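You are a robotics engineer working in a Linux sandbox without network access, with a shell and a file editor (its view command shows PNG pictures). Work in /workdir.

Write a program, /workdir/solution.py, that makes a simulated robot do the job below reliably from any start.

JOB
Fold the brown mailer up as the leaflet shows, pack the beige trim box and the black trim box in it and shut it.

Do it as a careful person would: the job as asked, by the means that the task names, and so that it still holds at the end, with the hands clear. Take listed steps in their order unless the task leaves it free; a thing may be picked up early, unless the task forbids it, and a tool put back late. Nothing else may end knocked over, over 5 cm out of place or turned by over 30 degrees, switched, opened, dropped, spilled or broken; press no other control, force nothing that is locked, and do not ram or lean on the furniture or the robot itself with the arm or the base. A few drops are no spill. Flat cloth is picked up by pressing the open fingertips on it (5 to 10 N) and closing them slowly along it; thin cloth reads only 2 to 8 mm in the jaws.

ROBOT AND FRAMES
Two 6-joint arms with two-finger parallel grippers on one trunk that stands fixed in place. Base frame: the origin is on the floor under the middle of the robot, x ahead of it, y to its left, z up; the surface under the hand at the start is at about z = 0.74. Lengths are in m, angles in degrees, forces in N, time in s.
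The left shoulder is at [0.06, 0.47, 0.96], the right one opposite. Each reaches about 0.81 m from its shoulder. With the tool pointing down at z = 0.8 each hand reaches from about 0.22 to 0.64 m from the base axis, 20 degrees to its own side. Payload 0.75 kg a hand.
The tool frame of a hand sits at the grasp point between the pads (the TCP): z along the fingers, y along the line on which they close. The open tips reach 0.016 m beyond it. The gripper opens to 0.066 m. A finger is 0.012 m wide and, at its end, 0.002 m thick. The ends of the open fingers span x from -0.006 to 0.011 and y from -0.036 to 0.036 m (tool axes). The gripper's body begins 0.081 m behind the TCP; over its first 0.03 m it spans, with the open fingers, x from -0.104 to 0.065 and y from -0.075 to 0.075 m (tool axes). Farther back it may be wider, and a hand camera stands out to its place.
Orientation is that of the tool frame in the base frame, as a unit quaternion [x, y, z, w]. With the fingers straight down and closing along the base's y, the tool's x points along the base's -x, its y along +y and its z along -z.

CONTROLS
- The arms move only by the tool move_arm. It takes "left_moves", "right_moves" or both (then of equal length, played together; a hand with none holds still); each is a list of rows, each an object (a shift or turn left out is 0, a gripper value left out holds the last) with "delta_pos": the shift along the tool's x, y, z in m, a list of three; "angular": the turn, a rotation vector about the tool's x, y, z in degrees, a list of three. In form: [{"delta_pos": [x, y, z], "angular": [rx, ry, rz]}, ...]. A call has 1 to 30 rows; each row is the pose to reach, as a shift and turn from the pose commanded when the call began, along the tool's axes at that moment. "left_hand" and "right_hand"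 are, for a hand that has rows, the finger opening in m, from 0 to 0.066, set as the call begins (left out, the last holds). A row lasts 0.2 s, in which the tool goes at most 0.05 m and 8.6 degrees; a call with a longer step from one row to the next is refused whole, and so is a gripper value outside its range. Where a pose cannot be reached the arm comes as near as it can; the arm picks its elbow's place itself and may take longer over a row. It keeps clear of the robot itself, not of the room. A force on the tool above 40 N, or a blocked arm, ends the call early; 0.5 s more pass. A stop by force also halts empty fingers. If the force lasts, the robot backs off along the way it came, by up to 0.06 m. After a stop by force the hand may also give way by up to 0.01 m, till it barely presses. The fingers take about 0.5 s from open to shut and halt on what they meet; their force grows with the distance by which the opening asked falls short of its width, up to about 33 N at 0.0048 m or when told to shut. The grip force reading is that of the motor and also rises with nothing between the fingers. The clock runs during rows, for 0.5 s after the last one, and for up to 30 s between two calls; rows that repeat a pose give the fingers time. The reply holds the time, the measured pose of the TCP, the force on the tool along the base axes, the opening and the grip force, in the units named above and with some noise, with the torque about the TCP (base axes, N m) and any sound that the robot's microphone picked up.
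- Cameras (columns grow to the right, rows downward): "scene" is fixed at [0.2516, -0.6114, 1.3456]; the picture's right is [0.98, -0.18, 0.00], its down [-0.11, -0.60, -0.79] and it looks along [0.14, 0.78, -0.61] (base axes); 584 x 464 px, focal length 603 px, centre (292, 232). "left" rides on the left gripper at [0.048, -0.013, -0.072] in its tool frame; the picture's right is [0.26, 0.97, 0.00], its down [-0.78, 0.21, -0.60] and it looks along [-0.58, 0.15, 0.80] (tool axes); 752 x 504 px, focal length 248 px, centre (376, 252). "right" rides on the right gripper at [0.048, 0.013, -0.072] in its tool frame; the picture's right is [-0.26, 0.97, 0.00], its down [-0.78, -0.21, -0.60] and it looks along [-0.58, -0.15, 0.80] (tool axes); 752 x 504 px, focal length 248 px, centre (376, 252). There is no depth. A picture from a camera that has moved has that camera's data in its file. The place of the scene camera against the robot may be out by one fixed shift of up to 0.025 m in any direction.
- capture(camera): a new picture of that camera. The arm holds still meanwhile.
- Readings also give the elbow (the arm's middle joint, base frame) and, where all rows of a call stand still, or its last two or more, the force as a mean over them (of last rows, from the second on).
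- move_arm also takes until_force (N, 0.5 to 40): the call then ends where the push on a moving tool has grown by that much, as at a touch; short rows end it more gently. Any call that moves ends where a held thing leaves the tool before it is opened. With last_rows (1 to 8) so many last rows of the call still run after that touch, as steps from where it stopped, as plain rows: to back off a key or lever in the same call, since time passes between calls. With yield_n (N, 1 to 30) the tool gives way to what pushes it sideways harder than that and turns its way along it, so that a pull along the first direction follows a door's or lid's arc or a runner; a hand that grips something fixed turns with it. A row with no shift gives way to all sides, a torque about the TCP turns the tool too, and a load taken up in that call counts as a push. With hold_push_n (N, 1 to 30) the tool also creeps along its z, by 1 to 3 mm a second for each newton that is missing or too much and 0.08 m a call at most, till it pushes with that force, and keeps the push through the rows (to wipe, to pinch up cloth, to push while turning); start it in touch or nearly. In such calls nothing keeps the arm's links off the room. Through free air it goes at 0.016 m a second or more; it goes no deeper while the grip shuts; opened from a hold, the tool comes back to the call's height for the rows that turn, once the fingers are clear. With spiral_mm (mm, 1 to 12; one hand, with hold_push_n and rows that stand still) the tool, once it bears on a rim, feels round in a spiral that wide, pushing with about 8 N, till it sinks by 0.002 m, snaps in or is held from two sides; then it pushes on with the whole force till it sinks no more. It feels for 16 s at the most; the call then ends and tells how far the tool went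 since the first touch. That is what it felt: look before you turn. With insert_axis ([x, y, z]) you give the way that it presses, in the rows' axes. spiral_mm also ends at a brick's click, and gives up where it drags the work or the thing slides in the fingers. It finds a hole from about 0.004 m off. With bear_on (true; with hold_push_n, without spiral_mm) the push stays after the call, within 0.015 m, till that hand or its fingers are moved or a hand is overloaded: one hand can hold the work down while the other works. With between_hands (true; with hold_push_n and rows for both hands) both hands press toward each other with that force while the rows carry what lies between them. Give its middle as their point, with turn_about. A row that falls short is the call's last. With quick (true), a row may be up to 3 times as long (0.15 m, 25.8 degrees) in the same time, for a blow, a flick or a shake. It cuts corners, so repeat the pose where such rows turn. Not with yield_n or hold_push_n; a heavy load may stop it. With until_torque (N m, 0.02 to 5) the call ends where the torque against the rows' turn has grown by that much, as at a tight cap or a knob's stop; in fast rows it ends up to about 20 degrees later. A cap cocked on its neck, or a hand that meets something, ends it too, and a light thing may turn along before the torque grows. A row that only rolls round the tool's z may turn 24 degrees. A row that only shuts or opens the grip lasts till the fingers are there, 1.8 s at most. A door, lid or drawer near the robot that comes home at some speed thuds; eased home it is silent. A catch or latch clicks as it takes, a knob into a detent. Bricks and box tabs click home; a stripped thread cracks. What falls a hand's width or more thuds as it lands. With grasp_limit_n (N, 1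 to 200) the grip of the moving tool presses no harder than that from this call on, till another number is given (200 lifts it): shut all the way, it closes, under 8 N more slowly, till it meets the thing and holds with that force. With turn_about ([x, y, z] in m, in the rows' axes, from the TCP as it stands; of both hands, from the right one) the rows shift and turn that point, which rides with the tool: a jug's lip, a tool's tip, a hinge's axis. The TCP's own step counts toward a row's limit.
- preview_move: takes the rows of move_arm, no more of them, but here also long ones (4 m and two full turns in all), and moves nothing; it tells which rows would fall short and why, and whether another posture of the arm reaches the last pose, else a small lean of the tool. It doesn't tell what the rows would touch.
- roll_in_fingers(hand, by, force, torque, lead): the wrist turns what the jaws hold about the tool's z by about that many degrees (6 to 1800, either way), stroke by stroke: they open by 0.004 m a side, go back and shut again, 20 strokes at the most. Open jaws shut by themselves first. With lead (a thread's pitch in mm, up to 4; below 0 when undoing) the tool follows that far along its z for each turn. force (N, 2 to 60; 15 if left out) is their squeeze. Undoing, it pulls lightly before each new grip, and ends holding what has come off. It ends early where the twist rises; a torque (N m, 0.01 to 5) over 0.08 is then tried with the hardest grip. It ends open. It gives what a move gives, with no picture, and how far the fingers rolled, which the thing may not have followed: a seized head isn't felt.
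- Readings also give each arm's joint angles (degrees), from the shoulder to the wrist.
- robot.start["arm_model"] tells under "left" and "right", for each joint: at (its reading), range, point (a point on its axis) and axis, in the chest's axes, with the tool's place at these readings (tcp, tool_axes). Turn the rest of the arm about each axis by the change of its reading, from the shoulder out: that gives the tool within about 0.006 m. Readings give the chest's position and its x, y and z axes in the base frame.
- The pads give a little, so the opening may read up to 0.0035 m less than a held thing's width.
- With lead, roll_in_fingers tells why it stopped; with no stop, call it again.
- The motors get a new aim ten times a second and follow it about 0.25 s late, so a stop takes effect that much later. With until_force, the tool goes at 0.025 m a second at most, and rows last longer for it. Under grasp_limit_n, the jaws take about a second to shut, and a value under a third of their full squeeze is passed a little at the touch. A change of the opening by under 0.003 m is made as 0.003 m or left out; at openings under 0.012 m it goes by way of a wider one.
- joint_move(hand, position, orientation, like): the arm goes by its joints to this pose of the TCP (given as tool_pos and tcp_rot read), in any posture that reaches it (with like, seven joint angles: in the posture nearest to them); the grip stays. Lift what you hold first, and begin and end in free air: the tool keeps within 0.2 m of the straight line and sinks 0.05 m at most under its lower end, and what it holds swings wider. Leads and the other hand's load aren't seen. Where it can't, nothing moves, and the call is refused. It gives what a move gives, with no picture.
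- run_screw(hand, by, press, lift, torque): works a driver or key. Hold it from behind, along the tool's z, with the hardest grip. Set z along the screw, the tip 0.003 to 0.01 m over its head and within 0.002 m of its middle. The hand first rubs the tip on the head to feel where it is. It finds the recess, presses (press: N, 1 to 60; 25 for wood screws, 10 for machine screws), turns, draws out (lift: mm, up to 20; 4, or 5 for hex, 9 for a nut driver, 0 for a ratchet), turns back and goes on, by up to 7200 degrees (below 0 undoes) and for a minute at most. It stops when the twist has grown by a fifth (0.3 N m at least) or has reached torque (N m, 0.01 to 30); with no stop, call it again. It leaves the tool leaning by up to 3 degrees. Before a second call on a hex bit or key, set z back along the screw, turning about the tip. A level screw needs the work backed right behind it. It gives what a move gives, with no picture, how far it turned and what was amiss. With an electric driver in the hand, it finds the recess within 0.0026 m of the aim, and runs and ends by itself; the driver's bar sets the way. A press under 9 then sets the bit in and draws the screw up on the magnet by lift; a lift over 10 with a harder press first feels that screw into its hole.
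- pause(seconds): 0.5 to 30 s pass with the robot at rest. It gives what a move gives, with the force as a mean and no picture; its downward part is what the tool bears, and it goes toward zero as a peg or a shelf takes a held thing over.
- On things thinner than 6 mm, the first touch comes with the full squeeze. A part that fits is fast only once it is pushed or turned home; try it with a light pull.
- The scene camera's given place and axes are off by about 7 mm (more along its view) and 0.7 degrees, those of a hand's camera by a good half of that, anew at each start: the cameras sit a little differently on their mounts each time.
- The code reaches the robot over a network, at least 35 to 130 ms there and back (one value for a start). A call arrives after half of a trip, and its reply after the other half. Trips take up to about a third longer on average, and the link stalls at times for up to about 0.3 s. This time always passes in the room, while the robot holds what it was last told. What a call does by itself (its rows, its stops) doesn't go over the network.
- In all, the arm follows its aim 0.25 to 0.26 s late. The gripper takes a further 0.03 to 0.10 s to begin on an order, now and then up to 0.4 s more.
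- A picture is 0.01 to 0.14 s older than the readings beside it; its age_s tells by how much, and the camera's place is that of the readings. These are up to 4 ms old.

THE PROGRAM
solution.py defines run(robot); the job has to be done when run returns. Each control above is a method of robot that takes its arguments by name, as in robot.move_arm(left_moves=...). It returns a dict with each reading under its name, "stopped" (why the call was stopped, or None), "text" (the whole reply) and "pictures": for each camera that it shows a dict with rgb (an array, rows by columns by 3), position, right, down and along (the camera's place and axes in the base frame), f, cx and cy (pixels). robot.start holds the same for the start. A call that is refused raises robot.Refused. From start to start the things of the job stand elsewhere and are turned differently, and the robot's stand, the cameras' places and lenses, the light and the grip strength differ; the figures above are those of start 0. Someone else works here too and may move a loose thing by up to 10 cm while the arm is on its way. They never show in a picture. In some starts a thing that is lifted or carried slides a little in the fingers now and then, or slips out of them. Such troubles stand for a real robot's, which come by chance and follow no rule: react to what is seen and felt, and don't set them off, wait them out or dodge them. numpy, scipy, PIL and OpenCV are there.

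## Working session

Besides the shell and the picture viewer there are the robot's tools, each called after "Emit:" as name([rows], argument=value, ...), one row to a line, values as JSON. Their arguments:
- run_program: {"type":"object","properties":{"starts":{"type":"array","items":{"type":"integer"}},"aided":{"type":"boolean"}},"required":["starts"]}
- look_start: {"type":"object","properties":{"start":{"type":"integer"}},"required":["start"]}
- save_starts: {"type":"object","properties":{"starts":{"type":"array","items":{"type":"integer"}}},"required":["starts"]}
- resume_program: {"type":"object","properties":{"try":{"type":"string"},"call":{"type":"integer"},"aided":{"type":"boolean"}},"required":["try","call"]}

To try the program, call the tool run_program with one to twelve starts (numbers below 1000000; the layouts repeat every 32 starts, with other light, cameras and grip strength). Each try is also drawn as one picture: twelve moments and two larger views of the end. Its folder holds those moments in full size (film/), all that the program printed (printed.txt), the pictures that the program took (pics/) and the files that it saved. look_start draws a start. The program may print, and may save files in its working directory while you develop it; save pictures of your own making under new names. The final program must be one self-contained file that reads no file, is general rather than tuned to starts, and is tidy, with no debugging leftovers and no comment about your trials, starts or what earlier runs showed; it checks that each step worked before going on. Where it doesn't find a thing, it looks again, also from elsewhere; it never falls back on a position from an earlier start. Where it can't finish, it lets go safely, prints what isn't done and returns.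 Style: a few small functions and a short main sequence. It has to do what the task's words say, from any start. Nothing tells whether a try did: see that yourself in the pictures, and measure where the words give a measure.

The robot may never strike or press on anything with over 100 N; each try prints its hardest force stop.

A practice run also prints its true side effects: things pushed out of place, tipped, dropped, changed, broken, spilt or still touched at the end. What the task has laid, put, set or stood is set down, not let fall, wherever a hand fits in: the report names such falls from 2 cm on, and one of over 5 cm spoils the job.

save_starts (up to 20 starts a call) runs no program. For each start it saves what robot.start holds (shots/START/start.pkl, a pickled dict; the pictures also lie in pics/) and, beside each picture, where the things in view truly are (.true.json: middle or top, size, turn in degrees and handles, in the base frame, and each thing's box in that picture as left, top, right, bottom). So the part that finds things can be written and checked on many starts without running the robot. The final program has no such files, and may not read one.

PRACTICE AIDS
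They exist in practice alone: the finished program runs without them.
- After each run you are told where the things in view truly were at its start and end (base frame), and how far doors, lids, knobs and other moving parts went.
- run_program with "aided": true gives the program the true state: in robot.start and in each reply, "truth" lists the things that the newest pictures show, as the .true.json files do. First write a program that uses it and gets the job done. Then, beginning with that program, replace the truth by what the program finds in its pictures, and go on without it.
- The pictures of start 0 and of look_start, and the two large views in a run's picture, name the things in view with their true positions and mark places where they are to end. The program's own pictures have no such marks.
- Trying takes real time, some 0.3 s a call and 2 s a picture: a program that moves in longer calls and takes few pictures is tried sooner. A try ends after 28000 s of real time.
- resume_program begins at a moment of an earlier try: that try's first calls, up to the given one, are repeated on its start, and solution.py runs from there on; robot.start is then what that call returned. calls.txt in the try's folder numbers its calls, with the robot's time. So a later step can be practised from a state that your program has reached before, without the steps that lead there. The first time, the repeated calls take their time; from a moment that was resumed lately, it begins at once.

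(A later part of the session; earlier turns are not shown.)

```bash
cd /workdir/src; cat f_boxes.py g_lid.py dbg.py; cat ../x1.py ../mk.sh ../rs.sh ../o.sh 2>/dev/null || cat x1.py mk.sh rs.sh o.sh
```

```text
# ---------------------------------------------------------------- the trim boxes

SQUARE = on_table(0, 0, -90)
# Points on the outside of a hand: the fingers, the rail they run on and the cameras.
HULL = np.array([(x, side * y, z) for side in (-1, 1) for x, y, z in (
    (0, 45, -10), (0, 58, -45), (28, 76, -81), (-28, 76, -81), (28, 40, -81), (67, 25, -80), (-104, 25, -98),
    (-112, 25, -125), (-60, 25, -110))])
# Blocks that the standing mailer fills, as middle and half size.
MAILER_BLOCKS = (((0, 0, 0), (90, 56, 66)), ((0, 85, 110), (130, 34, 116)))


def survey(job):
    """Two views from the right hand that cover the table's right part."""
    views = []
    job.jaws("right", OPEN)
    for pitch in (10, 35):
        job.travel("right", moved(np.linalg.inv(job.where) @ SQUARE, Goal((150, 325, 260), tilted(0, pitch))))
        views += job.views(["right"])
    return views


def find_boxes(job):
    survey(job)
    return job.robot.true_boxes()


def spot_box(job, box):
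    job.views(["right"])
    return min(job.robot.true_boxes(), key=lambda other: np.hypot(*(other - box)[:2]))


def room(job, joints, standing):
    """How far the right arm keeps from the rack beside the table, the trunk, its limits and the standing mailer."""
    if joints is None:
        return -100
    tool, points, _ = chain("right", joints)
    hull, arm = place(tool, HULL), np.linspace(points[2], points[3], 12)

    def from_rack(some):
        return np.hypot(np.maximum(385 - some[:, 0], 0), np.maximum(some[:, 1] - job.edge + 18, 0)).min()

    gaps = [from_rack(hull), from_rack(arm) - 35, np.hypot(*np.maximum(hull[:, ::2] - (170, 840), 0).T).min(),
            points[3, 0] - 175, 2 * (joints[2] - 25), 2 * (joints[4] - 15), 2 * (170 - abs(joints[[3, 5]]).max())]
    local = place(np.linalg.inv(job.where), hull)
    gaps += [(abs(local - middle) - half).max(axis=1).min() for middle, half in MAILER_BLOCKS if standing]
    return min(gaps)


def room_along(job, goals, standing):
    """The least room on the way from the right arm's present posture to the first goal, and straight on to the rest."""
    tools = [tool_at(moved(job.where, goal)) for goal in goals]
    postures = [joints_for("right", part_way(a, b, share))
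                for a, b in zip(tools, tools[1:]) for share in np.linspace(0, 1, 9)]
    if any(joints is None for joints in postures) or abs(np.diff(postures, axis=0)).max() > 90:
        return -100
    postures += list(np.linspace(job.arms["right"].joints, postures[0], 12))
    return min(room(job, joints, standing) for joints in postures)


def astride(job, box, pitch, lean=0, w=0):
    """The goal with the open jaws astride a box, the wrist pitched along its length."""
    return shifted(moved(np.linalg.inv(job.where) @ on_table(*box), Goal((0, 0, 5), tilted(lean, pitch, 180))), w=w)


def plan_carry(job, box, way_from, standing):
    """The roomiest way to take a box and carry it on: its room, the box's place as taken, the pitch and the lean."""
    def rate(box, pitch, lean):
        goals = [astride(job, box, pitch, lean, w) for w in (70, 0)] + way_from(astride(job, box, pitch, lean), pitch)
        return min(room_along(job, goals, standing), 25) - (pitch - 13 + abs(lean)) / 3

    options = [(box + (0, 0, flip), pitch, lean) for flip in (0, 180) for pitch in (13, 21, 29) for lean in (0, -10, 10)]
    return max(((rate(*option), *option) for option in options), key=lambda rated: rated[0])


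def pull_box(job, box, standing):
    """Draws a box that cannot be grasped towards the open table, under the shut fingertips."""
    way = unit(np.array([380, job.edge + 150]) - box[:2]) * 70

    def goals(lean, pitch, roll):
        return [moved(np.linalg.inv(job.where) @ on_table(*box[:2] + way * share, -90),
                      Goal((0, 0, w), tilted(lean, pitch, roll))) for share, w in ((0, 80), (0, 20), (1, 20), (1, 80))]

    options = [(lean, pitch, roll) for lean in range(-30, 31, 10) for pitch in (0, 15, 30, 45) for roll in (0, 90, -90)]
    above, first, last, _ = goals(*max(options, key=lambda option: min(room_along(job, goals(*option), standing), 30)
                                       - np.hypot(*option[:2]) / 10))
    job.press("right", first, 4)
    job.move("right", shifted(last, push=(0, 0, -4)), step=12)
    job.lift("right", 80)


def carry_box(job, box, way_from, standing=False):
    """Takes a box with a light grip, carries it along a way and sets it down at the end."""
    rating, box, pitch, lean = plan_carry(job, box, way_from, standing)
    job.robot.planned(rating, box, pitch, lean)
    if rating < 5:
        return pull_box(job, box, standing)
    job.travel("right", astride(job, box, pitch, lean, 70), opening=OPEN)
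    seen = spot_box(job, box)
    seen[2] = box[2] + (seen[2] - box[2] + 90) % 180 - 90
    if np.any(abs(seen - box) > 15):
        raise Missed("the box has moved")
    grasp = astride(job, seen, pitch, lean)
    job.reach("right", shifted(grasp, w=28))
    job.move("right", grasp, grasp, step=8)
    job.jaws("right", 0, 8)
    *way, above, end = way_from(grasp, pitch)
    job.carrying = True
    try:
        for goal in way:
            job.move("right", goal, step=25)
            if not 37 < job.arms["right"].opening() < 45:
                raise Missed("the box is not in the jaws")
        job.reach("right", above, step=12)
        job.move("right", end, end, step=4)
    finally:
        job.carrying = False
    job.jaws("right", 48)
    job.move("right", above, way[-1], step=15)


def corners_of(box):
    return place(on_table(*box), [(u, v, 0) for u in (-21, 21) for v in (-38, 38)])[:, :2]


def set_aside(job, box, others):
    """Sets a box down along the table's right edge."""
    def free(x):
        gaps = [corners_of(other) - (x, job.edge + 55) for other in others]
        return all(gap[:, 0].min() > 45 or gap[:, 0].max() < -45 or gap[:, 1].min() > 50 for gap in gaps)

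    def way_from(grasp, pitch):
        return [shifted(grasp, w=35)] + [astride(job, spot, pitch, 0, w) for w in (35, 15, 0)]

    spot = next(filter(free, range(285, 460, 5)), 460), job.edge + 55, 180
    carry_box(job, box, way_from)
    job.lift("right", 90)


def clear_table(job):
    for _ in range(8):
        boxes = sorted(find_boxes(job), key=lambda box: np.hypot(*box[:2] - shoulder("right")[:2]))
        in_the_way = [i for i, box in enumerate(boxes) if corners_of(box)[:, 1].max() > job.work_y() - 265]
        if not in_the_way:
            return
        set_aside(job, boxes.pop(in_the_way[0]), boxes)


def pack_box(job, box, u):
    def way_from(grasp, pitch):
        axes = tilted(3, pitch, 180)
        return [shifted(grasp, w=88), Goal((160, -35, 95), axes), Goal((u, -15, 95), axes), Goal((u, -4, 60), axes),
                Goal((u, 5, 26), axes), Goal((u, 6, 7), axes)]

    carry_box(job, box, way_from, standing=True)
    job.lift("right", 110)


def pack(job):
    for _ in range(6):
        boxes = [box for box in find_boxes(job) if np.hypot(*box[:2] - job.where[:2, 3]) > 90]
        if not boxes:
            break
        pack_box(job, min(boxes, key=lambda box: box[0]), -26 if len(boxes) > 1 else 23)
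    job.park("right")


# ---------------------------------------------------------------- the lid

LID_HINGE, LID_LENGTH = np.array([0, 54.1, 64.3]), 104.6


def hold_lid(job, hand):
    """Pinches the tuck flap from above, which keeps the lid upright."""
    s = SIDE[hand]
    grip = Goal(job.on("tuck", s * 28, 262, CARD / 2), tilted(s * 42, 0, -s * 90))
    job.travel(hand, shifted(grip, s * 130, -30, 55), shifted(grip, s * 50, 0, 50), opening=56)
    job.reach(hand, shifted(grip, s * 24, 0, 30))
    job.move(hand, grip, step=10)
    job.pinch(hand)
    job.move(hand, Goal((s * 28, 52, 209), grip.axes, (0, 0, -5)), step=5)
    job.mailer.update(back=90, lid=0, tuck=0)


def let_lid_go(job, hand):
    s = SIDE[hand]
    job.relax(hand)
    job.jaws(hand, 50)
    job.move(hand, shifted(job.aim(hand), s * 50, 0, 50))
    job.park(hand, shifted(job.aim(hand), s * 70, -30, 10))


def fold_wing(job, hand):
    """Sweeps a wing forwards with the rear finger, then squeezes it against the lid."""
    s, wing, axes = SIDE[hand], f"{hand} wing", tilted(SIDE[hand] * 55, 0, -SIDE[hand] * 90)

    def at(angle, gap=3, force=0):
        panel, share = folded({**job.mailer, wing: angle})[wing], np.clip(angle / 90, 0, 1)
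        return Goal(place(panel, (s * (121 - 6 * share), 161 + 18 * share, -gap)), axes, panel[:3, 2] * force, s * 34)

    start = min(job.mailer[wing], 75)
    job.travel(hand, Goal((s * 200, 0, 170), axes), shifted(at(start, 22), s * 55, 0, 45), opening=OPEN)
    job.reach(hand, at(start, 16))
    job.move(hand, *[at(angle, force=2) for angle in np.linspace(start, 135, 10)], step=6)
    job.move(hand, Goal(job.on("lid", s * 42, 177, 4), axes), opening=9)
    job.pause(4)
    job.move(hand, Goal(job.on("lid", s * 46, 177, 24), axes), opening=60)
    job.move(hand, Goal(job.on("lid", s * 120, 215, 30), axes), step=12)
    job.park(hand, Goal((s * 200, 0, 200), axes))


def hold_wall(job):
    """Presses on the top of the right wall, outside the lid's way."""
    job.press("right", Goal((84, -5, 66), tilted(47)), 12, above=45)
    if job.tip("right")[2] < 60:
        raise Missed("the fingers slipped off the wall")


def on_tuck(lid, tuck, u, r, gap=0):
    """A point r along the tuck flap and gap off its outer face, with the lid and the flap at these angles."""
    return LID_HINGE + turn(x=lid) @ ((u, 0, LID_LENGTH) + turn(x=tuck) @ (0, gap, r))


def fold_tuck(job):
    """Takes the tuck flap by its faces and bends it past square, with the lid leant back."""
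    def at(lid, tuck, r=30, u=-15):
        return Goal(on_tuck(lid, tuck, u, r), turn(x=lid + tuck) @ tilted(-16, 0, 90))

    now = job.mailer["back"] + job.mailer["lid"] - 90, job.mailer["tuck"]
    job.travel("left", at(*now, 100, -110), at(*now, 85, -40), opening=50)
    job.reach("left", at(*now, 65, -25))
    job.move("left", at(*now), step=10)
    job.pinch("left", 25)
    job.move("left", *[at(lid, tuck) for lid, tuck in ((0, 20), (-4, 44), (-8, 66), (-12, 87), (-16, 109))
                       if tuck > now[1]], step=8)
    job.pause(4)
    job.move("left", at(-8, 75), at(-3, 55), step=10)
    job.jaws("left", 30)
    job.move("left", at(-3, 55, 85))
    job.mailer.update(lid=0, tuck=55)


def shut_lid(job):
    """Brings the lid down with one finger on it, while the other steers the tuck flap in behind the front wall."""
    def axes(pitch):
        return turn(x=pitch) @ tilted(-15, 0, 90)

    def on_flap(lid, tuck, pitch, opening, r, gap=1.3):
        return Goal(on_tuck(lid, tuck, 10, r, gap), axes(pitch), NO_PUSH, -opening / 2)

    def on_lid(lid, pitch, force=0):
        return Goal(LID_HINGE + turn(x=lid) @ (10, 1.3, 75), axes(pitch), (0, 0, -force), OPEN / 2)

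    lid, tuck = job.mailer["back"] + job.mailer["lid"] - 90, job.mailer["tuck"]
    job.move("left", on_flap(lid, tuck, 0, OPEN, 75, 30), opening=OPEN)
    job.reach("left", on_flap(lid, tuck, 0, OPEN, 47, 14))
    job.move("left", *[on_flap(lid + 1, angle, 0, OPEN, 46) for angle in np.linspace(tuck, 110, 5)], step=6)
    job.move("left", on_flap(max(lid, 6), 110, 3, 44, 45), opening=44)
    cradle = ((20, 110, 5), (32, 110, 10), (45, 110, 16), (55, 111, 20), (61, 110, 22), (67, 107, 22), (72, 104, 22))
    job.move("left", *[on_flap(lid, tuck, pitch, 44, (44 * cos(lid - pitch) - 1.8) / sin(tuck))
                       for lid, tuck, pitch in cradle], step=6)
    job.move("left", job.aim("left", 22)._replace(axes=axes(10), y=OPEN / 2), opening=OPEN)
    job.move("left", on_lid(75, 5), on_lid(83, 0), on_lid(90, -3), on_lid(90, -3, 5), step=4)
    job.pause(8)
    for hand in HANDS:
        job.lift(hand, 130)
        job.park(hand)


# ---- development harness
DRY=False
LAYOUTS=[(292, 108, -54, -330), (408, 197, -64, -230), (251, 39, -76, -330), (311, 169, -79, -280), (288, 56, -59, -330), (348, 153, -80, -280), (332, 98, -100, -380), (318, 105, -125, -330), (422, 200, -85, -280), (322, 83, -81, -280), (282, 125, -121, -330), (296, 89, -114, -380), (338, 80, -84, -330), (311, 225, -110, -230), (362, 132, -70, -330), (331, 123, -84, -330), (264, 39, -70, -430), (256, 90, -75, -380), (350, 3, -99, -430), (251, 96, -116, -280), (275, 54, -91, -380), (328, 49, -63, -380), (342, 136, -69, -280), (341, 137, -81, -330), (327, 186, -81, -280), (309, 178, -60, -280), (293, 254, -103, -230), (310, 184, -79, -280), (398, 156, -76, -280), (276, 192, -100, -230), (321, -24, -93, -430), (356, 139, -114, -330)]
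import pickle, sys, time
from scipy.ndimage import distance_transform_edt
np.set_printoptions(suppress=True,precision=2,linewidth=200)
_f=open('out.txt','w')
def log(*a): print(*a,file=_f,flush=True)
def fmt(v,n=0): return '('+' '.join(f'{x:.{n}f}'.replace('-0','0') if abs(x)<.5*10**-n else f'{x:.{n}f}' for x in v)+')'
NAMES={'front wall':'front','back wall':'back','lid':'lid','tuck flap':'tuck'}
for _s in HANDS:
    for _k,_v in {'front ear':'front ear','back ear':'back ear','outer wall':'outer','wall top':'top','inner wall':'inner','lid wing':'wing'}.items(): NAMES[f'{_s} {_k}']=f'{_s} {_v}'
def short(n): return n if ' ' not in n else ''.join(w[0] for w in n.split()[1:-1])+n.split()[-1]+n[0].upper()
def _prism(secs,step=6):
    out=[]
    for (z0,*a),(z1,*b) in zip(secs,secs[1:]):
        for t in np.linspace(0,1,int(abs(z1-z0)/step)+2):
            x0,x1,y0,y1=np.array(a)*(1-t)+np.array(b)*t; X,Y=np.meshgrid(np.linspace(x0,x1,int(abs(x1-x0)/step)+2),np.linspace(y0,y1,int(abs(y1-y0)/step)+2)); m=np.ones(X.shape,bool)
            if 0<t<1: m[1:-1,1:-1]=0
            out.append(np.c_[X[m],Y[m],X[m]*0+z0+(z1-z0)*t])
    return np.vstack(out)
_FING=_prism([(16,-3.5,8.5,0,2),(-40,-21,25,5,24),(-60,-26,28,6,27),(-81,-18,20,6,26)])
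_PARTS={'rail':_prism([(-81,-28,28,-76,76),(-105,-28,28,-76,76)]),'body':_prism([(-105,-38,22,-25,25),(-165,-38,25,-32,32),(-225,-25,25,-35,35)],9),'d405':_prism([(-98,-104,-80,-25,25),(-122,-112,-40,-25,25),(-142,-85,-40,-25,25)])}
_CAM=_prism([(-72,50,62,-10,10),(-84,25,67,-12,12),(-95,25,58,-12,12)])
_SDF={}
for _n,_p in PANELS.items():
    _m=np.zeros((700,700),'u1'); cv2.fillPoly(_m,[np.round(np.array(_p.outline)+350).astype('i4')],1); _SDF[_n]=distance_transform_edt(1-_m).astype('f4')
def handpts(h,tool,g):
    d=dict(_PARTS,cam=_CAM+[0,13*SIDE[h],0],fing=np.vstack([(_FING+[0,g/2,0])*[1,k,1] for k in (1,-1)])); return {k:place(tool,v) for k,v in d.items()}
def gap(pts,F):
    best=(99,'')
    for n,w in F.items():
        q=(pts-w[:3,3])@w[:3,:3]; q=q[abs(q[:,2]-1.3)<22]
        if len(q):
            i=np.clip(np.round(q[:,:2]+350).astype(int),0,699); best=min(best,(np.hypot(_SDF[n][i[:,1],i[:,0]],np.maximum(abs(q[:,2]-1.3)-1.3,0)).min(),n))
    return best
def near(h,tools,g,state,fingers,other=None,edge=None,margin=0):
    F=panel_frames([state.get(k,0) for k in STATE]); o={}
    for tool in tools:
        d=handpts(h,tool,g); a=np.vstack(list(d.values()))
        for k,v in d.items():
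            if k=='fing' and not fingers: continue
            t,n=min(gap(v,F),(v[:,2].min()-740,'table')); o[f'{k}/{short(n)}']=min(t,o.get(f'{k}/{short(n)}',99))
        o['trunk']=min(o.get('trunk',99),np.linalg.norm(np.maximum(a[:,[0,2]]-[170,840],0),axis=1).min()-8)
        if edge: o['rack']=min(o.get('rack',99),np.hypot(np.maximum(385-a[:,0],0),np.maximum(a[:,1]-edge+18,0)).min()-8)
        if other is not None: o['hand']=min(o.get('hand',99),other.query(a[::4],distance_upper_bound=40)[0].min()-10)
    return ' '.join(f'{k}:{v:.0f}' for k,v in o.items() if v<(margin or (7 if fingers else 3)))
class Spy:
    def __init__(s,robot):
        s._r=robot; s.start=robot.start; s.Refused=robot.Refused; s.n=0; s.job=None; s.true={}; s.shown={}; s.boxes=[]; s.tilt=0; s.pics=[]; s.states={}; s.seen=set(); s.rows={h:[] for h in HANDS}; s.gauge=np.zeros(3); s.bad=0
        s.upd(robot.start); s.first=[s.true.get(k,0) for k in STATE[:3]]
        if 'SAVED' in globals(): s.start=dict(s.start,pictures={h:dict(right=[1,0,0],down=[0,1,0],along=[0,0,1],position=[0,0,0]) for h in HANDS})
    def upd(s,r):
        if 'truth' in r: s.seen=set()
        new=[b for b in r.get('truth',[]) if b['name']=='trim box']
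        if len(new)==1 and len(s.boxes)==2: new=new+[max(s.boxes,key=lambda b:np.hypot(*np.subtract(b['centre'],new[0]['centre'])[:2]))]
        elif len(new)==1 and len(s.boxes)==1 and np.hypot(*np.subtract(s.boxes[0]['centre'],new[0]['centre'])[:2])>.03: new=new+s.boxes
        if new: s.boxes=new
        for t in r.get('truth',[]):
            if t['name']=='brown mailer': s.true.update(x=t['centre'][0]*1000,y=t['centre'][1]*1000,yaw=t['yaw']); s.tilt=t['tilt']; s.seen|={'x','y','yaw'}
            if 'now' in t and t['name'][13:] in NAMES: s.true[NAMES[t['name'][13:]]]=t['now']; s.seen.add(NAMES[t['name'][13:]])
    def changes(s):
        now=dict(s.true,tilt=s.tilt); o={k:v for k,v in now.items() if abs(v-s.shown.get(k,0))>1.4}; s.shown.update(o)
        return ' '.join(f'{short(k)}={v:.0f}' for k,v in o.items())
    def who(s):
        f=sys._getframe(2); o=[]
        while f:
            if f.f_code.co_name not in ('call','send','play','move','picture','pause','<module>','<lambda>','run','main') and f.f_code.co_filename==sys._getframe().f_code.co_filename: o.append(f.f_code.co_name)
            f=f.f_back
        return '<'.join(o[:2])
    def extra(s,r): return [l for l in r['text'].split('\n') if l and not any(l.startswith(p) for p in ('t:','left_','right_','chest','left joints','right joints','stops so'))]
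    def state(s):
        if not s.true: return s.job.mailer
        return {**s.job.mailer,**s.true,**{k:s.true[k]+d for k,d in zip(STATE,s.gauge)}}
    def move_arm(s,**k):
        from scipy.spatial import cKDTree
        r=s._r.move_arm(**k); s.n+=1; s.upd(r); b=s.job; who=s.who()
        for a in b.arms.values(): a.reading=r
        for h in HANDS:
            if h+'_moves' not in k: continue
            a=b.arms[h]; y=getattr(a,'y',0); tip=b.tip(h,y); g=a.opening(); n=len(k[h+'_moves']); rows,s.rows[h]=s.rows[h][:n],s.rows[h][n:]
            e=tip-place(np.linalg.inv(b.where)@(rows[-1][0] if rows else a.aim()),fingertip(y)); free=who.startswith('travel'); o=b.arms[OTHER[h]]
            c=near(h,[t for t,_ in rows[::2]]+[a.tool()] if free else [a.tool()],g,s.state(),free,cKDTree(np.vstack(list(handpts(o.hand,o.tool(),o.opening()).values()))[::3]),getattr(b,'edge',None))
            Q=np.array([q for _,q in rows]+[a.joints]); lim=Q[:,4].min()<10 or Q[:,4].max()>122 or abs(Q[:,[3,5]]).max()>170 or Q[:,1].min()<-100
            ch=s.changes(); ex=s.extra(r); dull=not(c or lim or ch or ex) and who.split('<')[0] in ('travel','reach','lift','jaws','press') and (np.linalg.norm(e)<6 or 'press' in who)
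            log(f'{"." if dull else "#"}{s.n}',who,h[0],fmt(tip),'e'+fmt(e),*([] if free else ['F'+fmt(b.where[:3,:3].T@r[h+'_wrist_force'])]),*(['g%.1f'%g] if 1<g<65.5 else []),*(['q'+fmt(Q[:,3:].min(0))+fmt(Q[:,3:].max(0))] if lim else []),*ex,ch,*(['|',c] if c else []))
        return r
    def pause(s,**k):
        r=s._r.pause(**k); s.n+=1; s.upd(r); o=s.extra(r)+[s.changes()]
        if any(o): log(f'#{s.n} pause',*o,*['g%.1f'%(r[h+'_opening']*1000) for h in HANDS if .004<r[h+'_opening']<.06])
        return r
    def joint_move(s,**k):
        r=s._r.joint_move(**k); s.n+=1; s.upd(r); s.rows={h:[] for h in HANDS}; return r
    def capture(s,camera):
        r=s._r.capture(camera=camera); s.n+=1; s.upd(r); p=r['pictures'][camera]; a=s.job.arms.get(camera)
        s.pics.append(dict(n=s.n,who=s.who(),h=camera,jpg=cv2.imencode('.png',p['rgb'])[1],pic={k:v for k,v in p.items() if k!='rgb'},true=dict(s.true),seen=set(s.seen),tilt=s.tilt,boxes=s.boxes,belief=dict(s.job.mailer),gauge=s.gauge,
            **(dict(q=a.read_joints(),camera=a.tool()@a.mount,mount=a.mount,opening=a.opening()) if a else {})))
        return r
    def true_boxes(s):
        log(f'#{s.n} boxes',*[fmt([*np.array(b['centre'])*1000,b['yaw'],b.get('tilt',0)]) for b in s.boxes]); return [np.array([b['centre'][0]*1000+s.gauge[0],b['centre'][1]*1000+s.gauge[1],b['yaw']-90]) for b in s.boxes]
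    def planned(s,rating,box,pitch,lean): log(f'#{s.n} plan {rating:.0f}',fmt(box),pitch,lean)
    def true_edge(s): return min(LAYOUTS,key=lambda l:np.hypot(l[0]-s.first[0],l[1]-s.first[1])+abs(l[2]-s.first[2]))[3]
    def looked(s,m):
        st=m.state(); t=s.state(); log(f'#{s.n} look share {m.share:.2f} n {m.count}',fmt([st[k] for k in STATE[:3]]),'err',fmt([st[k]-t[k] for k in STATE[:3]],1),*[f'{short(k)}:{st[k]:.0f}/{t[k]:.0f}' for k in CREASES if abs(st[k]-t[k])>4],s.changes())
    def fitted(s,fit,S):
        if s.true: s.gauge=fit.x[:3]-[s.true[k] for k in STATE[:3]]
        log('calibration',[sum(x.hand==h for x in S) for h in HANDS],'p90 %.1f'%np.percentile(abs(fit.fun),90),'gauge',fmt(s.gauge,1),fmt(fit.x[3:12],1),fmt(fit.x[15:24],1))
    def keep(s,tag=''):
        j=s.job; d={k:v for k,v in j.__dict__.items() if k!='robot'}; d['arms']={h:dict(a.__dict__,reading=None) for h,a in j.arms.items()}
        s.states[s.n]=pickle.dumps((d,s.true,s.n,s.gauge)); log(f'== {s.n} {tag}',' '.join(f'{short(k)}={v:.0f}' for k,v in s.true.items() if abs(v)>2.5))
    def load(s,j):
        s.job=j
        if 'SAVED' in globals():
            d,t,s.n,s.gauge=pickle.loads(SAVED); s.true={**t,**s.true}; s.shown=dict(s.true); arms=d.pop('arms'); j.__dict__.update(d)
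            for h in HANDS: j.arms[h].__dict__.update(arms[h]); j.arms[h].reading=s.start
    def save(s):
        pickle.dump(s.states,open('states.pkl','wb')); pickle.dump(s.pics,open('pics.pkl','wb'))
_command=Arm.command
def _cmd(self,goal):
    self.y=goal.y; r=_command(self,goal); SPY.rows[self.hand].append((self.aim(),self.joints)); return r
Arm.command=_cmd
def run(robot):
    global SPY
    SPY=Spy(robot); job=Job(SPY); SPY.load(job)
    try: main(job)
    except (Missed,Stuck,robot.Refused) as e: log('MISSED',repr(e))
    finally: SPY.keep('end'); SPY.save()
def do(job,f,*a,look=True):
    f(job,*a)
    if look: job.look()
    SPY.keep(f.__name__+str(a or ''))
def assume(job,**k):
    if DRY: job.mailer.update({n.replace('_',' '):v for n,v in k.items()})
def stepwise():
    Robot.move=lambda s,hand,*goals,**o:[s.play({hand:[g]},**o) for g in goals] if sys._getframe(1).f_code.co_name not in ('travel','reach') else s.play({hand:goals},**o)
def show(*names):
    log('   ',' '.join(f'{short(n)}={SPY.true[n]:.1f}' for n in names),*['g%.1f'%a.opening() for a in SPY.job.arms.values()])
#!/bin/bash
cd /workdir/src; cat a_geometry.py b_sight.py c_arms.py $(ls d_*.py e_*.py f_*.py g_*.py 2>/dev/null) dbg.py "$@" > ../solution.py; python3 -m py_compile ../solution.py
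#!/bin/bash
# rs.sh RUN CALL script
cd /workdir; python3 -c "
import pickle,glob
print('SAVED='+repr(pickle.load(open(glob.glob('runs/$1*/states.pkl')[0],'rb'))[$2]))" > src/_state.py
./mk.sh _state.py $3
#!/bin/bash
# o.sh RUN [from call] [to call]
for d in /workdir/runs/$1*; do echo "--- $d"; awk -v a=${2:-0} -v b=${3:-99999} '/^[#.][0-9]/{n=substr($1,2)+0} n>=a&&n<=b&&!/^\./' $d/out.txt | cut -c1-190; tail -4 $d/printed.txt; done
def main(job):
    come_forward(job); calibrate(job); job.edge=SPY.true_edge(); log('edge',job.edge); SPY.keep('calibrated')
    clear_table(job); job.park('right'); do(job,lambda j:0)
    target=np.array([350,job.work_y(),-90.])
    for _ in range(4):
        if np.all(abs(np.array([job.mailer[k] for k in STATE[:3]])-target)<(10,12,4)): break
        do(job,drag,target)
    prick_up(job,'right',217.5,0,22,13,36); job.park('right')
    prick_up(job,'left',217.5,0,22,13,40); prick_up(job,'left',133.5,-80,16,8,38); prick_up(job,'left',133.5,82,16,8,38); job.park('left'); do(job,lambda j:0)
    do(job,lift_back); do(job,fold_front); do(job,fold_back)
    for h in ('right','left'):
        hold_front(job,OTHER[h]); job.look([h])
        for wall in ('back','front'): fold_ear(job,h,wall)
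        job.park(h); job.look([h]); SPY.keep(h+' ears')
        if h=='right': let_go(job,'left'); job.look()
    stand_back(job); job.park('left'); job.look(['left']); SPY.keep('stood')
    for h in HANDS:
        if h=='right': hold_front(job,'left'); job.look([h])
        raise_side(job,h); roll_side(job,h); ok=lock_side(job,h); let_go(job,OTHER[h]); job.look(); SPY.keep(h+' side')
        if not ok: raise Missed('not locked')
    do(job,slide,(375,35,-90)); do(job,pack); SPY.true_boxes()
    if job.edge+340>45: do(job,slide,(372,job.edge+340,-90))
    for h in ('right','left'):
        hold_lid(job,OTHER[h]); fold_wing(job,h); let_lid_go(job,OTHER[h]); job.look(); SPY.keep(h+' wing')
    hold_wall(job); fold_tuck(job); SPY.keep('tuck'); shut_lid(job); job.look()cat: mk.sh: No such file or directory
cat: rs.sh: No such file or directory
cat: o.sh: No such file or directory
```

```bash
cd /workdir; ./o.sh 105_start0 100 | grep -v "^#[0-9]* \(travel\|reach\)" | cut -c1-170 | tail -70
```

```text
--- /workdir/runs/105_start0
#101 carry_box<set_aside r (281 -114 39) e(0 1 -1) F(0 1 -5) g41.0 
#102 carry_box<set_aside r (305 -231 40) e(0 0 0) F(-2 7 -4) g41.0 
#105 carry_box<set_aside r (305 -232 5) e(0 0 0) F(1 -5 3) g41.0 
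#107 carry_box<set_aside r (304 -230 41) e(-1 2 1) F(-1 -1 -4) g48.1 
#115 boxes (289 -279 750 -89 0) (513 -157 750 -22 0)
#115 plan 18 (515 -157 -112) 13 0
#119 boxes (289 -279 750 -89 0) (513 -157 750 -22 0)
#121 carry_box<set_aside r (345 23 5) e(1 -1 0) F(0 -1 3) 
#123 carry_box<set_aside r (345 23 39) e(0 -1 -1) F(-1 0 -4) g41.0 
#124 carry_box<set_aside r (349 -170 40) e(0 1 0) F(-1 8 -5) g41.0 
#126 carry_box<set_aside r (350 -171 5) e(1 0 0) F(1 -2 3) g41.0 
#128 carry_box<set_aside r (349 -170 40) e(0 1 0) F(0 -1 -5) g48.1 
#136 boxes (289 -279 750 -89 0) (364 -273 750 -90 0)
#141 look share 0.92 n 571 (294 108 -54) err (0.0 0.5 0.1) 
== 141 <lambda> x=292 y=108 yaw=-54
#150 drag<do l (111 229 4) e(-2 5 2) F(-14 -4 10) x=356 y=60 yaw=-90
#150 drag<do r (212 -58 3) e(1 0 1) F(-2 8 1) 
#158 look share 0.99 n 712 (357 59 -91) err (-1.8 0.2 -0.3) 
== 158 drag(array([350.,  60., -90.]),) x=356 y=59 yaw=-90
#161 prick_up r (173 0 3) e(0 0 3) F(7 -6 7) 
#162 prick_up r (172 0 3) e(0 0 1) F(1 0 26) 
#164 prick_up r (158 1 3) e(0 1 1) F(11 -5 28) g58.1 innerR=36
#166 prick_up r (159 1 6) e(1 1 1) F(1 -1 -4) y=62 innerR=14
#167 prick_up r (158 1 49) e(-1 1 1) F(-8 5 -3) 
#173 prick_up l (-173 1 3) e(0 1 3) F(-3 -5 12) 
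#174 prick_up l (-173 2 3) e(-1 2 1) F(-1 -2 28) 
#176 prick_up l (-156 2 4) e(2 2 2) F(-8 -7 31) g62.1 innerL=42
#178 prick_up l (-156 1 5) e(1 1 0) F(-1 1 -4) innerL=18
#179 prick_up l (-157 2 48) e(0 2 0) F(5 6 -4) y=60
#182 prick_up l (-88 -80 4) e(1 0 4) F(-1 -1 13) 
#183 prick_up l (-88 -80 4) e(0 0 2) F(-1 -3 20) 
#185 prick_up l (-71 -80 4) e(3 0 1) F(-5 -3 21) g57.0 fearL=48
#187 prick_up l (-72 -79 7) e(2 1 2) F(3 2 -4) x=358 y=58 fearL=22
#188 prick_up l (-75 -79 49) e(-1 1 1) F(6 4 -4) 
#191 prick_up l (-89 81 3) e(-1 -1 3) F(-4 -3 11) 
#192 prick_up l (-89 82 4) e(-1 0 2) F(-3 -3 24) 
#194 prick_up l (-72 82 4) e(3 0 1) F(-7 -8 21) g55.1 bearL=46
#196 prick_up l (-74 83 7) e(1 1 2) F(3 3 -5) g64.0 x=360 y=56 bearL=20
#197 prick_up l (-76 83 49) e(0 1 1) F(8 9 -3) g64.0 
#202 look share 0.99 n 706 (361 56 -91) err (-1.1 -0.2 -0.4) 
== 202 <lambda> x=360 y=56 yaw=-90 bearL=20 innerR=14 innerL=18 fearL=22
#206 press<slip_under r (8 -10 6) e(-2 0 5) F(4 -1 10) y=58
#209 slip_under<lift_back l (-111 95 5) e(-1 0 0) F(-3 -7 4) g64.0 
#210 slip_under<lift_back l (-89 100 2) e(-15 4 -5) F(-13 -5 -2) g64.8 x=362 lid=-4 back=3 bearL=32
#211 lift_back<do l (-89 66 44) e(-14 16 3) F(-7 7 7) g64.5 lid=0 back=81 bearL=22
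#213 lift_back<do l (-166 86 30) e(-1 1 0) F(1 6 -6) g64.0 back=36
#220 look share 0.93 n 657 (363 58 -91) err (-0.4 -0.1 -0.9) 
== 220 lift_back x=361 y=58 yaw=-90 back=36 bearL=22 innerR=14 innerL=18 fearL=22
#227 slip_under<fold_front l (-109 -94 5) e(1 1 0) F(-3 -3 5) g64.0  | rail/innerL:0
#228 slip_under<fold_front l (-79 -97 3) e(-5 -1 -4) F(-13 -5 -8) g65.1 x=360 fearL=32 front=8
#229 fold_front<do l (-79 -68 35) e(-7 -5 -10) F(-5 -7 -12) g65.1 y=56 fearL=39 front=86
#230 fold_front<do l (-30 -96 12) e(-10 -1 -8) F(-13 -8 3) g64.8 y=52 yaw=-87 fearL=35 front=78
#231 fold_front<do l (-20 -22 28) e(0 -7 5) F(0 1 2) stopped in row 20 (right hand): the force on the tool passed its limit at 40 N (the readings are from after the stop)
MISSED Missed('stopped in row 20 (right hand): the force on the tool passed its limit at 40 N (the readings are from after the stop); the commanded pose is now the measur
== 233 end x=368 y=52 yaw=-92 back=35 bearL=21 fearR=-16 innerR=14 innerL=18 fearL=-18 front=142
```

```bash
cd /workdir; ./o.sh 105_start17 190 | cut -c1-170 | grep -v "^#[0-9]* \(travel\|reach\)" | tail -90; cat lib.py
```

```text
--- /workdir/runs/105_start17
#190 prick_up l (-74 -78 49) e(2 2 1) F(7 4 -3) g64.0 
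#193 prick_up l (-88 80 1) e(0 -2 1) F(-8 -8 7) g63.6 
#194 prick_up l (-88 81 0) e(0 -1 -2) F(-2 -3 21) g64.0 
#196 prick_up l (-72 82 1) e(3 0 -1) F(-7 -6 22) g55.3 bearL=45
#198 prick_up l (-74 81 5) e(2 -1 0) F(-1 -1 -5) g64.0 x=354 y=51 bearL=20
#199 prick_up l (-75 83 47) e(1 1 0) F(8 7 -4) g64.0 
#204 look share 0.98 n 682 (353 53 -88) err (-1.1 1.1 0.1) 
== 204 <lambda> x=354 y=51 yaw=-88 innerR=14 bearL=20 innerL=17 fearL=20
#214 slip_under<lift_back l (-112 96 4) e(-2 1 -1) F(-3 -6 4) g64.0 
#215 slip_under<lift_back l (-86 100 0) e(-12 4 -7) F(-12 -4 -4) g65.0 back=2 lid=-2 bearL=32
#216 lift_back<do l (-85 62 42) e(-10 13 1) F(-4 8 5) g64.8 back=86 lid=-0 bearL=22
#218 lift_back<do l (-165 87 31) e(0 2 1) F(3 7 -7) g64.0 back=39
#225 look share 0.88 n 647 (354 53 -89) err (-1.0 1.5 0.7) 
== 225 lift_back x=355 y=50 yaw=-89 innerR=14 back=38 bearL=22 innerL=17 fearL=20
#232 slip_under<fold_front l (-111 -95 5) e(-1 0 0) F(-4 -3 4) g64.0 
#233 slip_under<fold_front l (-80 -97 2) e(-6 -1 -5) F(-10 -3 -8) g65.2 fearL=31 front=6
#234 fold_front<do l (-81 -67 34) e(-9 -4 -11) F(-4 -6 -10) g65.2 fearL=35 front=81
#235 fold_front<do l (-36 -97 9) e(-16 -2 -10) F(-17 -7 3) g65.4 y=45 yaw=-85 fearL=39 front=65
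#236 fold_front<do l (-24 -20 22) e(-4 -5 -1) F(-15 -13 18) g65.2 x=363 yaw=-90 back=37 fearR=-25 fearL=-26 front=146
#237 pause fearR=-38 fearL=-38 front=149
#238 fold_front<do l (-22 -77 38) e(-2 2 0) F(4 3 0) fearR=-18 fearL=-14 front=88
#239 fold_front<do l (-63 -86 87) e(-3 2 -3) F(7 4 -4) 
#246 look share 0.90 n 718 (363 48 -90) err (-0.3 1.7 0.0) 
== 246 fold_front x=363 y=45 yaw=-90 innerR=14 back=37 bearL=21 fearR=-18 innerL=17 fearL=-14 front=88
#253 fold_back<do l (-37 -14 167) e(-2 3 1) F(5 8 -4) back=110 outerR=2 lid=8 tilt=2
#254 fold_back<do l (-27 -38 119) e(-2 2 0) F(-7 -5 1) back=126
#255 fold_back<do l (-17 13 39) e(3 -1 18) F(-5 0 22) back=142 outerR=-0 lid=2 bearR=-8 bearL=-8 tilt=0
#256 pause back=150 lid=-0 bearR=-34 bearL=-34 front=86
#257 fold_back<do l (-172 133 175) e(-2 0 0) F(2 9 -4) back=89 lid=2 bearR=-16 bearL=-11
#264 look share 0.90 n 708 (362 49 -90) err (-1.2 1.8 0.1) 
== 264 fold_back x=363 y=46 yaw=-90 innerR=14 back=89 bearR=-16 bearL=-11 fearR=-18 innerL=17 fearL=-14 front=85
#268 hold_front l (-33 -58 45) e(-1 0 1) F(-5 -3 5) g44.1 
#269 jaws<pinch l (-31 -57 45) e(1 1 1) F(-3 -2 2) g2.7 x=359 y=47 front=90
#270 hold_front l (-31 -59 44) e(1 -1 1) F(-1 -1 21) g2.7 front=87
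#272 look share 0.95 n 352 (359 48 -90) err (0.0 1.2 0.2) 
#275 fold_ear r (53 44 25) e(3 3 1) F(6 -5 5) back=70 bearR=159
#276 pause bearR=160
#277 fold_ear r (139 28 53) e(2 1 -1) F(-5 5 -4) bearR=93
#282 fold_ear r (53 -39 39) e(3 3 -3) F(10 -2 2) fearR=164
#284 fold_ear r (137 -27 64) e(0 0 0) F(-5 5 -5) fearR=96
#288 look share 0.95 n 350 (359 49 -90) err (-0.1 1.2 0.3) 
== 288 right ears x=359 y=47 yaw=-90 innerR=14 back=70 bearR=93 bearL=-11 fearR=96 innerL=17 fearL=-14 front=87
#289 relax<let_go l (-30 -58 45) e(1 -1 2) F(0 1 -1) g2.7 x=356 front=89
#290 jaws<let_go l (-30 -56 46) e(1 0 2) F(4 3 -4) g29.6 y=45
#291 let_go l (-66 -56 104) e(0 0 0) F(5 5 -4) g29.6 
#297 look share 0.93 n 690 (357 48 -89) err (-0.6 1.9 -0.2) 
#301 hold_front r (32 -55 45) e(0 0 1) F(7 -4 3) g43.5 
#303 hold_front r (30 -55 44) e(-2 0 1) F(-1 3 22) g2.7 
#305 look share 0.91 n 289 (357 49 -89) err (0.2 2.0 0.2) 
#308 fold_ear l (-51 52 29) e(-1 4 3) F(0 2 3) back=65 bearL=164
#310 fold_ear l (-136 34 60) e(1 2 0) F(3 5 -6) bearL=95
#315 fold_ear l (-53 -39 39) e(-3 2 -3) F(-4 3 -7) fearL=164 front=87
#317 fold_ear l (-137 -26 63) e(0 0 -1) F(3 4 -6) back=66 fearL=96
#321 look share 0.94 n 304 (356 49 -89) err (-0.5 1.7 0.0) 
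== 321 left ears x=356 y=46 yaw=-89 innerR=14 back=66 bearR=93 bearL=95 fearR=96 innerL=17 fearL=96 front=88
#323 stand_back l (-98 57 100) e(0 -1 1) F(3 9 -5) back=92
#325 stand_back l (-171 97 92) e(-1 1 0) F(3 10 -6) back=89
#329 look share 0.85 n 279 (355 49 -89) err (-1.2 2.0 0.1) 
== 329 stood x=356 y=46 yaw=-89 innerR=14 back=89 bearR=93 bearL=95 fearR=96 innerL=17 fearL=96 front=88
#333 raise_side l (-215 -5 4) e(0 0 0) F(-4 -5 3) 
#334 raise_side l (-99 -5 58) e(1 0 3) F(-4 -4 3) outerL=79 innerL=20
#335 roll_side l (-100 -6 67) e(-2 -1 -3) F(2 1 2) g21.9 
#336 roll_side l (-92 -5 69) e(-2 0 -1) F(-4 -3 5) g21.9 outerL=86
#337 roll_side l (-86 -6 71) e(1 -1 1) F(-5 -5 6) g22.0 outerL=90
#338 roll_side l (-84 -5 72) e(-1 0 1) F(-11 -6 8) g21.9 back=88 bearL=97 topL=11
#339 roll_side l (-82 -3 71) e(-3 2 1) F(-12 -6 9) g25.1 bearL=105 innerL=22 topL=14 fearL=105
#340 roll_side l (-82 3 69) e(-5 8 2) F(-10 -4 13) g31.2 y=43 bearL=107 fearL=106
#341 roll_side l (-82 3 68) e(-5 8 2) F(-7 -2 15) g32.3 
#342 roll_side l (-96 8 47) e(-7 13 6) F(-8 4 6) g27.0 topL=12
#343 roll_side l (-97 14 55) e(-8 19 14) F(-16 -3 13) g22.4 bearL=112 topL=17 fearL=112
#344 roll_side l (-96 15 54) e(-7 20 16) F(-11 1 13) g24.9 innerL=15 topL=87
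#345 roll_side l (-96 17 56) e(-7 22 24) F(1 1 3) g27.7 stopped in row 3 (left hand): the force on the tool passed its limit at 40 N (the readings are from after the stop
MISSED Missed('stopped in row 3 (left hand): the force on the tool passed its limit at 40 N (the readings are from after the stop); the commanded pose is now the measured
== 347 end x=358 y=41 yaw=-91 innerR=14 back=88 bearR=93 bearL=95 fearR=96 outerL=90 innerL=20 topL=78 fearL=96 front=88
import glob,os,pickle,time,sys
exec(''.join(open(f).read() for f in sorted(glob.glob('/workdir/src/[a-g]_*.py'))))
np.set_printoptions(suppress=True,precision=2,linewidth=220)
def pics(run):
    L=pickle.load(open(glob.glob(f'/workdir/runs/{run}*/pics.pkl')[0],'rb'))
    for e in L: e['pic']['rgb']=cv2.imdecode(e['jpg'],1)
    return L
def draw(M,i,rgb,sc=1.0):
    im=cv2.resize(rgb,None,fx=sc,fy=sc); v=M.views[i]; cam=M.camera(i,M.best)
    for n,w in panel_frames(M.best).items():
        cv2.polylines(im,[((v.project(place(w,FACES[n].mean(0)),cam)+.5)*sc*8-4).astype('i4')],True,(255,0,255),1,cv2.LINE_AA,3)
    return np.ascontiguousarray(im[::-1,::-1])
def mont(ims,cols,fn='pics/m.png'):
    ims=ims+[ims[0]*0]*(-len(ims)%cols); cv2.imwrite('/workdir/'+fn,np.vstack([np.hstack(ims[i:i+cols]) for i in range(0,len(ims),cols)])[...,::-1])
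```

```bash
cd /workdir; grep -l "roll_side" runs/*/out.txt | tail -8; for r in 101 102; do ./o.sh $r | grep "roll_side\|raise_side\|lock_side\|==" | cut -c1-150; done; ls runs/105_start17 runs/105_start17/film
```

```text
runs/099_start30/out.txt
runs/101_start30/out.txt
runs/102_start30/out.txt
runs/105_start17/out.txt
#282 raise_side l (-214 -5 5) e(1 0 1) F(-2 -5 3) 
#283 raise_side l (-100 -4 56) e(0 1 1) F(-4 -4 4) outerL=79 innerL=20
#284 roll_side l (-100 -4 68) e(-2 1 -2) F(0 2 4) g22.0 outerL=81
#285 roll_side l (-91 -4 70) e(-1 1 -1) F(-5 -5 4) g22.0 outerL=89
#286 roll_side l (-88 -4 71) e(-1 1 1) F(-7 -4 5) g21.7 outerL=91 topL=4
#287 roll_side l (-86 -2 71) e(-3 3 1) F(-10 -4 8) g21.7 fearL=107 topL=10 bearL=101
#288 roll_side l (-83 0 72) e(-4 5 2) F(-13 -5 9) g24.8 fearL=115 topL=20 bearL=105 innerL=22
#289 roll_side l (-79 1 71) e(-2 6 4) F(-7 -3 12) g31.0 back=86 topL=43 bearL=104
#290 roll_side l (-79 1 69) e(-2 6 3) F(-2 0 15) g31.5 fearL=105 topL=57 bearL=98
#291 roll_side l (-92 1 45) e(-3 6 4) F(-4 3 4) g26.0 topL=74
#292 roll_side l (-94 2 50) e(-5 7 9) F(-17 -8 12) g22.5 fearL=109 topL=87 bearL=102
#293 roll_side l (-86 3 49) e(3 8 11) F(-6 -4 8) g23.2 y=68 fearL=104 topL=84 bearL=97 innerL=37
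#294 roll_side l (-88 -4 33) e(1 1 1) F(-4 -4 6) g25.5 fearL=93 topL=97 bearL=93 innerL=54
#295 roll_side l (-87 -5 21) e(2 0 1) F(-5 -2 4) g36.5 fearL=90 outerL=89 bearL=90
#296 lock_side l (-87 -5 20) e(2 -2 -1) F(0 0 0) g25.0 stopped in row 1 (left hand): the held thing left the tool; the commanded pose is now the measu
#298 lock_side l (-87 -5 21) e(2 -2 0) F(3 0 0) g25.0 
#299 lock_side l (-88 -5 20) e(2 -2 -1) F(7 2 -7) g25.0 
#300 lock_side l (-87 -3 23) e(2 0 2) F(10 3 -6) g8.3 x=367 topL=69 innerL=111
#302 lock_side l (-87 -4 23) e(3 -1 1) F(8 3 -4) g8.8 
#304 lock_side l (-87 -3 16) e(2 0 0) F(5 3 19) g9.5 heard: click, click back=88 topL=81 innerL=99
#305 relax<lock_side l (-84 -3 17) e(-1 0 1) F(-4 -2 -4) g9.0 y=70
#307 jaws<lock_side l (-83 -2 17) e(0 1 1) F(-1 -1 -4) g22.2 x=364
#308 lock_side l (-87 -25 104) e(-2 0 -1) F(0 0 -5) g22.2 
== 319 left locked x=378 y=90 yaw=-81 innerR=13 front=89 fearL=90 outerL=90 back=88 topL=81 fearR=96 bearL=90 innerL=98 bearR=94
== 327 held x=379 y=90 yaw=-82 innerR=13 front=89 fearL=90 outerL=90 back=88 topL=81 fearR=96 bearL=90 innerL=98 bearR=94
#328 travel<raise_side r (224 4 87) e(-10 9 27) 
#329 reach<raise_side r (220 5 25) e(-12 10 20) F(3 -6 3) 
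#330 reach<raise_side r (224 0 17) e(-8 5 12) F(0 0 3) 
#331 reach<raise_side r (227 -2 13) e(-5 3 8) F(0 0 3) 
#332 reach<raise_side r (227 -3 10) e(-5 2 5) F(0 1 2) 
== 332 end x=379 y=91 yaw=-82 innerR=13 front=89 fearL=90 outerL=90 back=88 topL=81 fearR=96 bearL=90 innerL=98 bearR=94
#286 raise_side l (-213 -5 5) e(2 0 1) F(-3 -4 3) 
#287 raise_side l (-99 -4 57) e(1 1 2) F(-4 -4 4) outerL=80 innerL=20
#288 roll_side l (-100 -5 68) e(-2 0 -2) F(0 3 2) g22.0 outerL=82
#289 roll_side l (-89 -5 71) e(1 0 0) F(-3 -4 5) g22.0 outerL=90
#290 roll_side l (-87 -4 72) e(0 1 1) F(-9 -6 6) g21.7 fearL=99 topL=7
#291 roll_side l (-86 -2 72) e(-3 3 1) F(-11 -4 7) g21.7 fearL=110 topL=13 bearL=104
#292 roll_side l (-83 1 72) e(-4 6 2) F(-13 -4 9) g24.8 fearL=114 topL=22 bearL=106 innerL=22
#293 roll_side l (-80 1 70) e(-3 6 3) F(-10 -4 13) g30.7 y=68 fearL=116 back=86 topL=42
#294 roll_side l (-79 0 70) e(-2 5 4) F(-4 0 16) g31.8 fearL=110 topL=49 bearL=101
#295 roll_side l (-92 1 46) e(-3 6 5) F(-5 4 4) g26.2 fearL=108 topL=66
#296 roll_side l (-93 2 50) e(-4 7 9) F(-17 -8 13) g22.5 fearL=110 topL=87
#297 roll_side l (-86 1 50) e(3 6 12) F(-7 -2 8) g23.2 fearL=105 topL=84 bearL=98 innerL=36
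#298 roll_side l (-87 -4 34) e(2 1 2) F(-4 -5 4) g27.8 fearL=94 topL=96 bearL=93 innerL=52
#299 roll_side l (-87 -6 22) e(2 -1 2) F(-8 -3 5) g36.0 fearL=90 topL=98 bearL=90
#300 lock_side l (-87 -4 22) e(3 -1 1) F(-1 0 0) g24.8 stopped in row 1 (left hand): the held thing left the tool; the commanded pose is now the measu
#303 lock_side l (-87 -5 21) e(3 -2 0) F(8 3 -6) g24.8 
#303 lock_side r (29 -55 41) e(2 1 -2) F(0 2 21) g2.2 
#304 lock_side l (-87 -5 21) e(3 -2 0) F(8 3 -7) g24.8 
#305 lock_side l (-87 -5 24) e(2 -2 3) F(2 1 -7) g8.3 topL=74 innerL=107
#307 lock_side l (-86 -5 24) e(4 -2 2) F(8 4 -3) g9.0 
#309 lock_side l (-86 -5 19) e(4 -2 3) F(-1 -1 24) g9.0 heard: click, click back=87 topL=80 innerL=100
#310 relax<lock_side l (-81 -6 19) e(0 -2 1) F(-2 -2 -6) g9.0 tilt=2
#313 lock_side l (-85 -26 104) e(0 -1 -1) F(-1 0 -5) g22.2 
== 324 left locked x=367 y=68 yaw=-86 innerR=14 front=90 fearL=90 outerL=90 back=88 topL=81 fearR=97 bearL=90 innerL=99 bearR=94
== 332 held x=368 y=68 yaw=-86 innerR=14 front=90 fearL=90 outerL=90 back=88 topL=81 fearR=97 bearL=90 innerL=99 bearR=94
#335 raise_side r (217 -6 4) e(2 -1 0) F(6 -7 3) 
#336 raise_side r (98 -5 58) e(-2 0 2) F(4 -2 2) innerR=18 outerR=83
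#337 roll_side r (101 -4 68) e(3 1 -2) F(-1 1 3) g22.0 outerR=82
#338 roll_side r (89 -6 70) e(-1 -1 -1) F(4 -4 4) g22.0 outerR=90
#339 roll_side r (88 -5 70) e(1 0 0) F(9 -6 5) g21.7 topR=6 bearR=95
#340 roll_side r (86 -2 71) e(3 3 0) F(12 -5 6) g21.5 y=70 topR=13 fearR=99 bearR=99
#341 roll_side r (84 0 70) e(5 5 0) F(14 -6 7) g24.5 x=370 yaw=-84 topR=16 fearR=107 bearR=107
#342 roll_side r (84 5 69) e(7 10 2) F(10 -4 9) g31.0 y=72 topR=14 fearR=108
#343 roll_side r (84 6 68) e(7 11 2) F(5 2 14) g32.0 topR=11
#344 roll_side r (98 10 48) e(9 15 7) F(10 -1 4) g26.5 
#345 roll_side r (99 14 55) e(10 19 14) F(14 -3 10) g22.2 topR=15 bearR=109
#346 roll_side r (101 22 59) e(12 27 21) F(14 -2 10) g24.5 innerR=20 topR=41 fearR=110 bearR=110
#347 roll_side r (99 22 59) e(10 27 27) F(23 -10 28) g26.0 innerR=11 topR=92 fearR=111
#348 roll_side r (86 -6 23) e(-3 -1 3) F(7 -5 5) g36.2 innerR=51 topR=98 back=89 fearR=91 outerR=89 bearR=91
#349 lock_side r (87 -4 22) e(-3 -1 1) F(-12 5 -6) g24.8 innerR=63 fearR=89
#350 lock_side r (86 -5 25) e(-3 -2 4) F(-7 3 -6) g8.3 innerR=110 topR=70
#352 lock_side r (85 -4 24) e(-4 -1 2) F(-9 4 -1) g9.0 
#354 lock_side r (85 -5 20) e(-5 -2 4) F(-1 1 22) g9.5 heard: click, click innerR=100 topR=81
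#355 relax<lock_side r (81 -8 22) e(1 -3 1) F(5 -3 -6) g9.0 front=90 tilt=2
#357 jaws<lock_side r (77 -5 26) e(-3 0 5) F(0 0 -3) g22.2 
#358 lock_side r (84 -27 106) e(-1 -2 1) F(-8 5 -4) g22.2 
== 368 end x=368 y=69 yaw=-86 innerR=99 front=90 topR=81 fearL=90 outerL=90 back=90 topL=81 fearR=90 outerR=90 bearL=90 innerL=99 bearR=90
runs/105_start17:
calls.txt
film
film.png
out.txt
pics
pics.pkl
printed.txt
solution.py
states.pkl

runs/105_start17/film:
00_0s.png
01_26s.png
02_66s.png
03_92s.png
04_137s.png
05_173s.png
06_245s.png
07_303s.png
08_424s.png
09_533s.png
10_699s.png
11_763s.png
```

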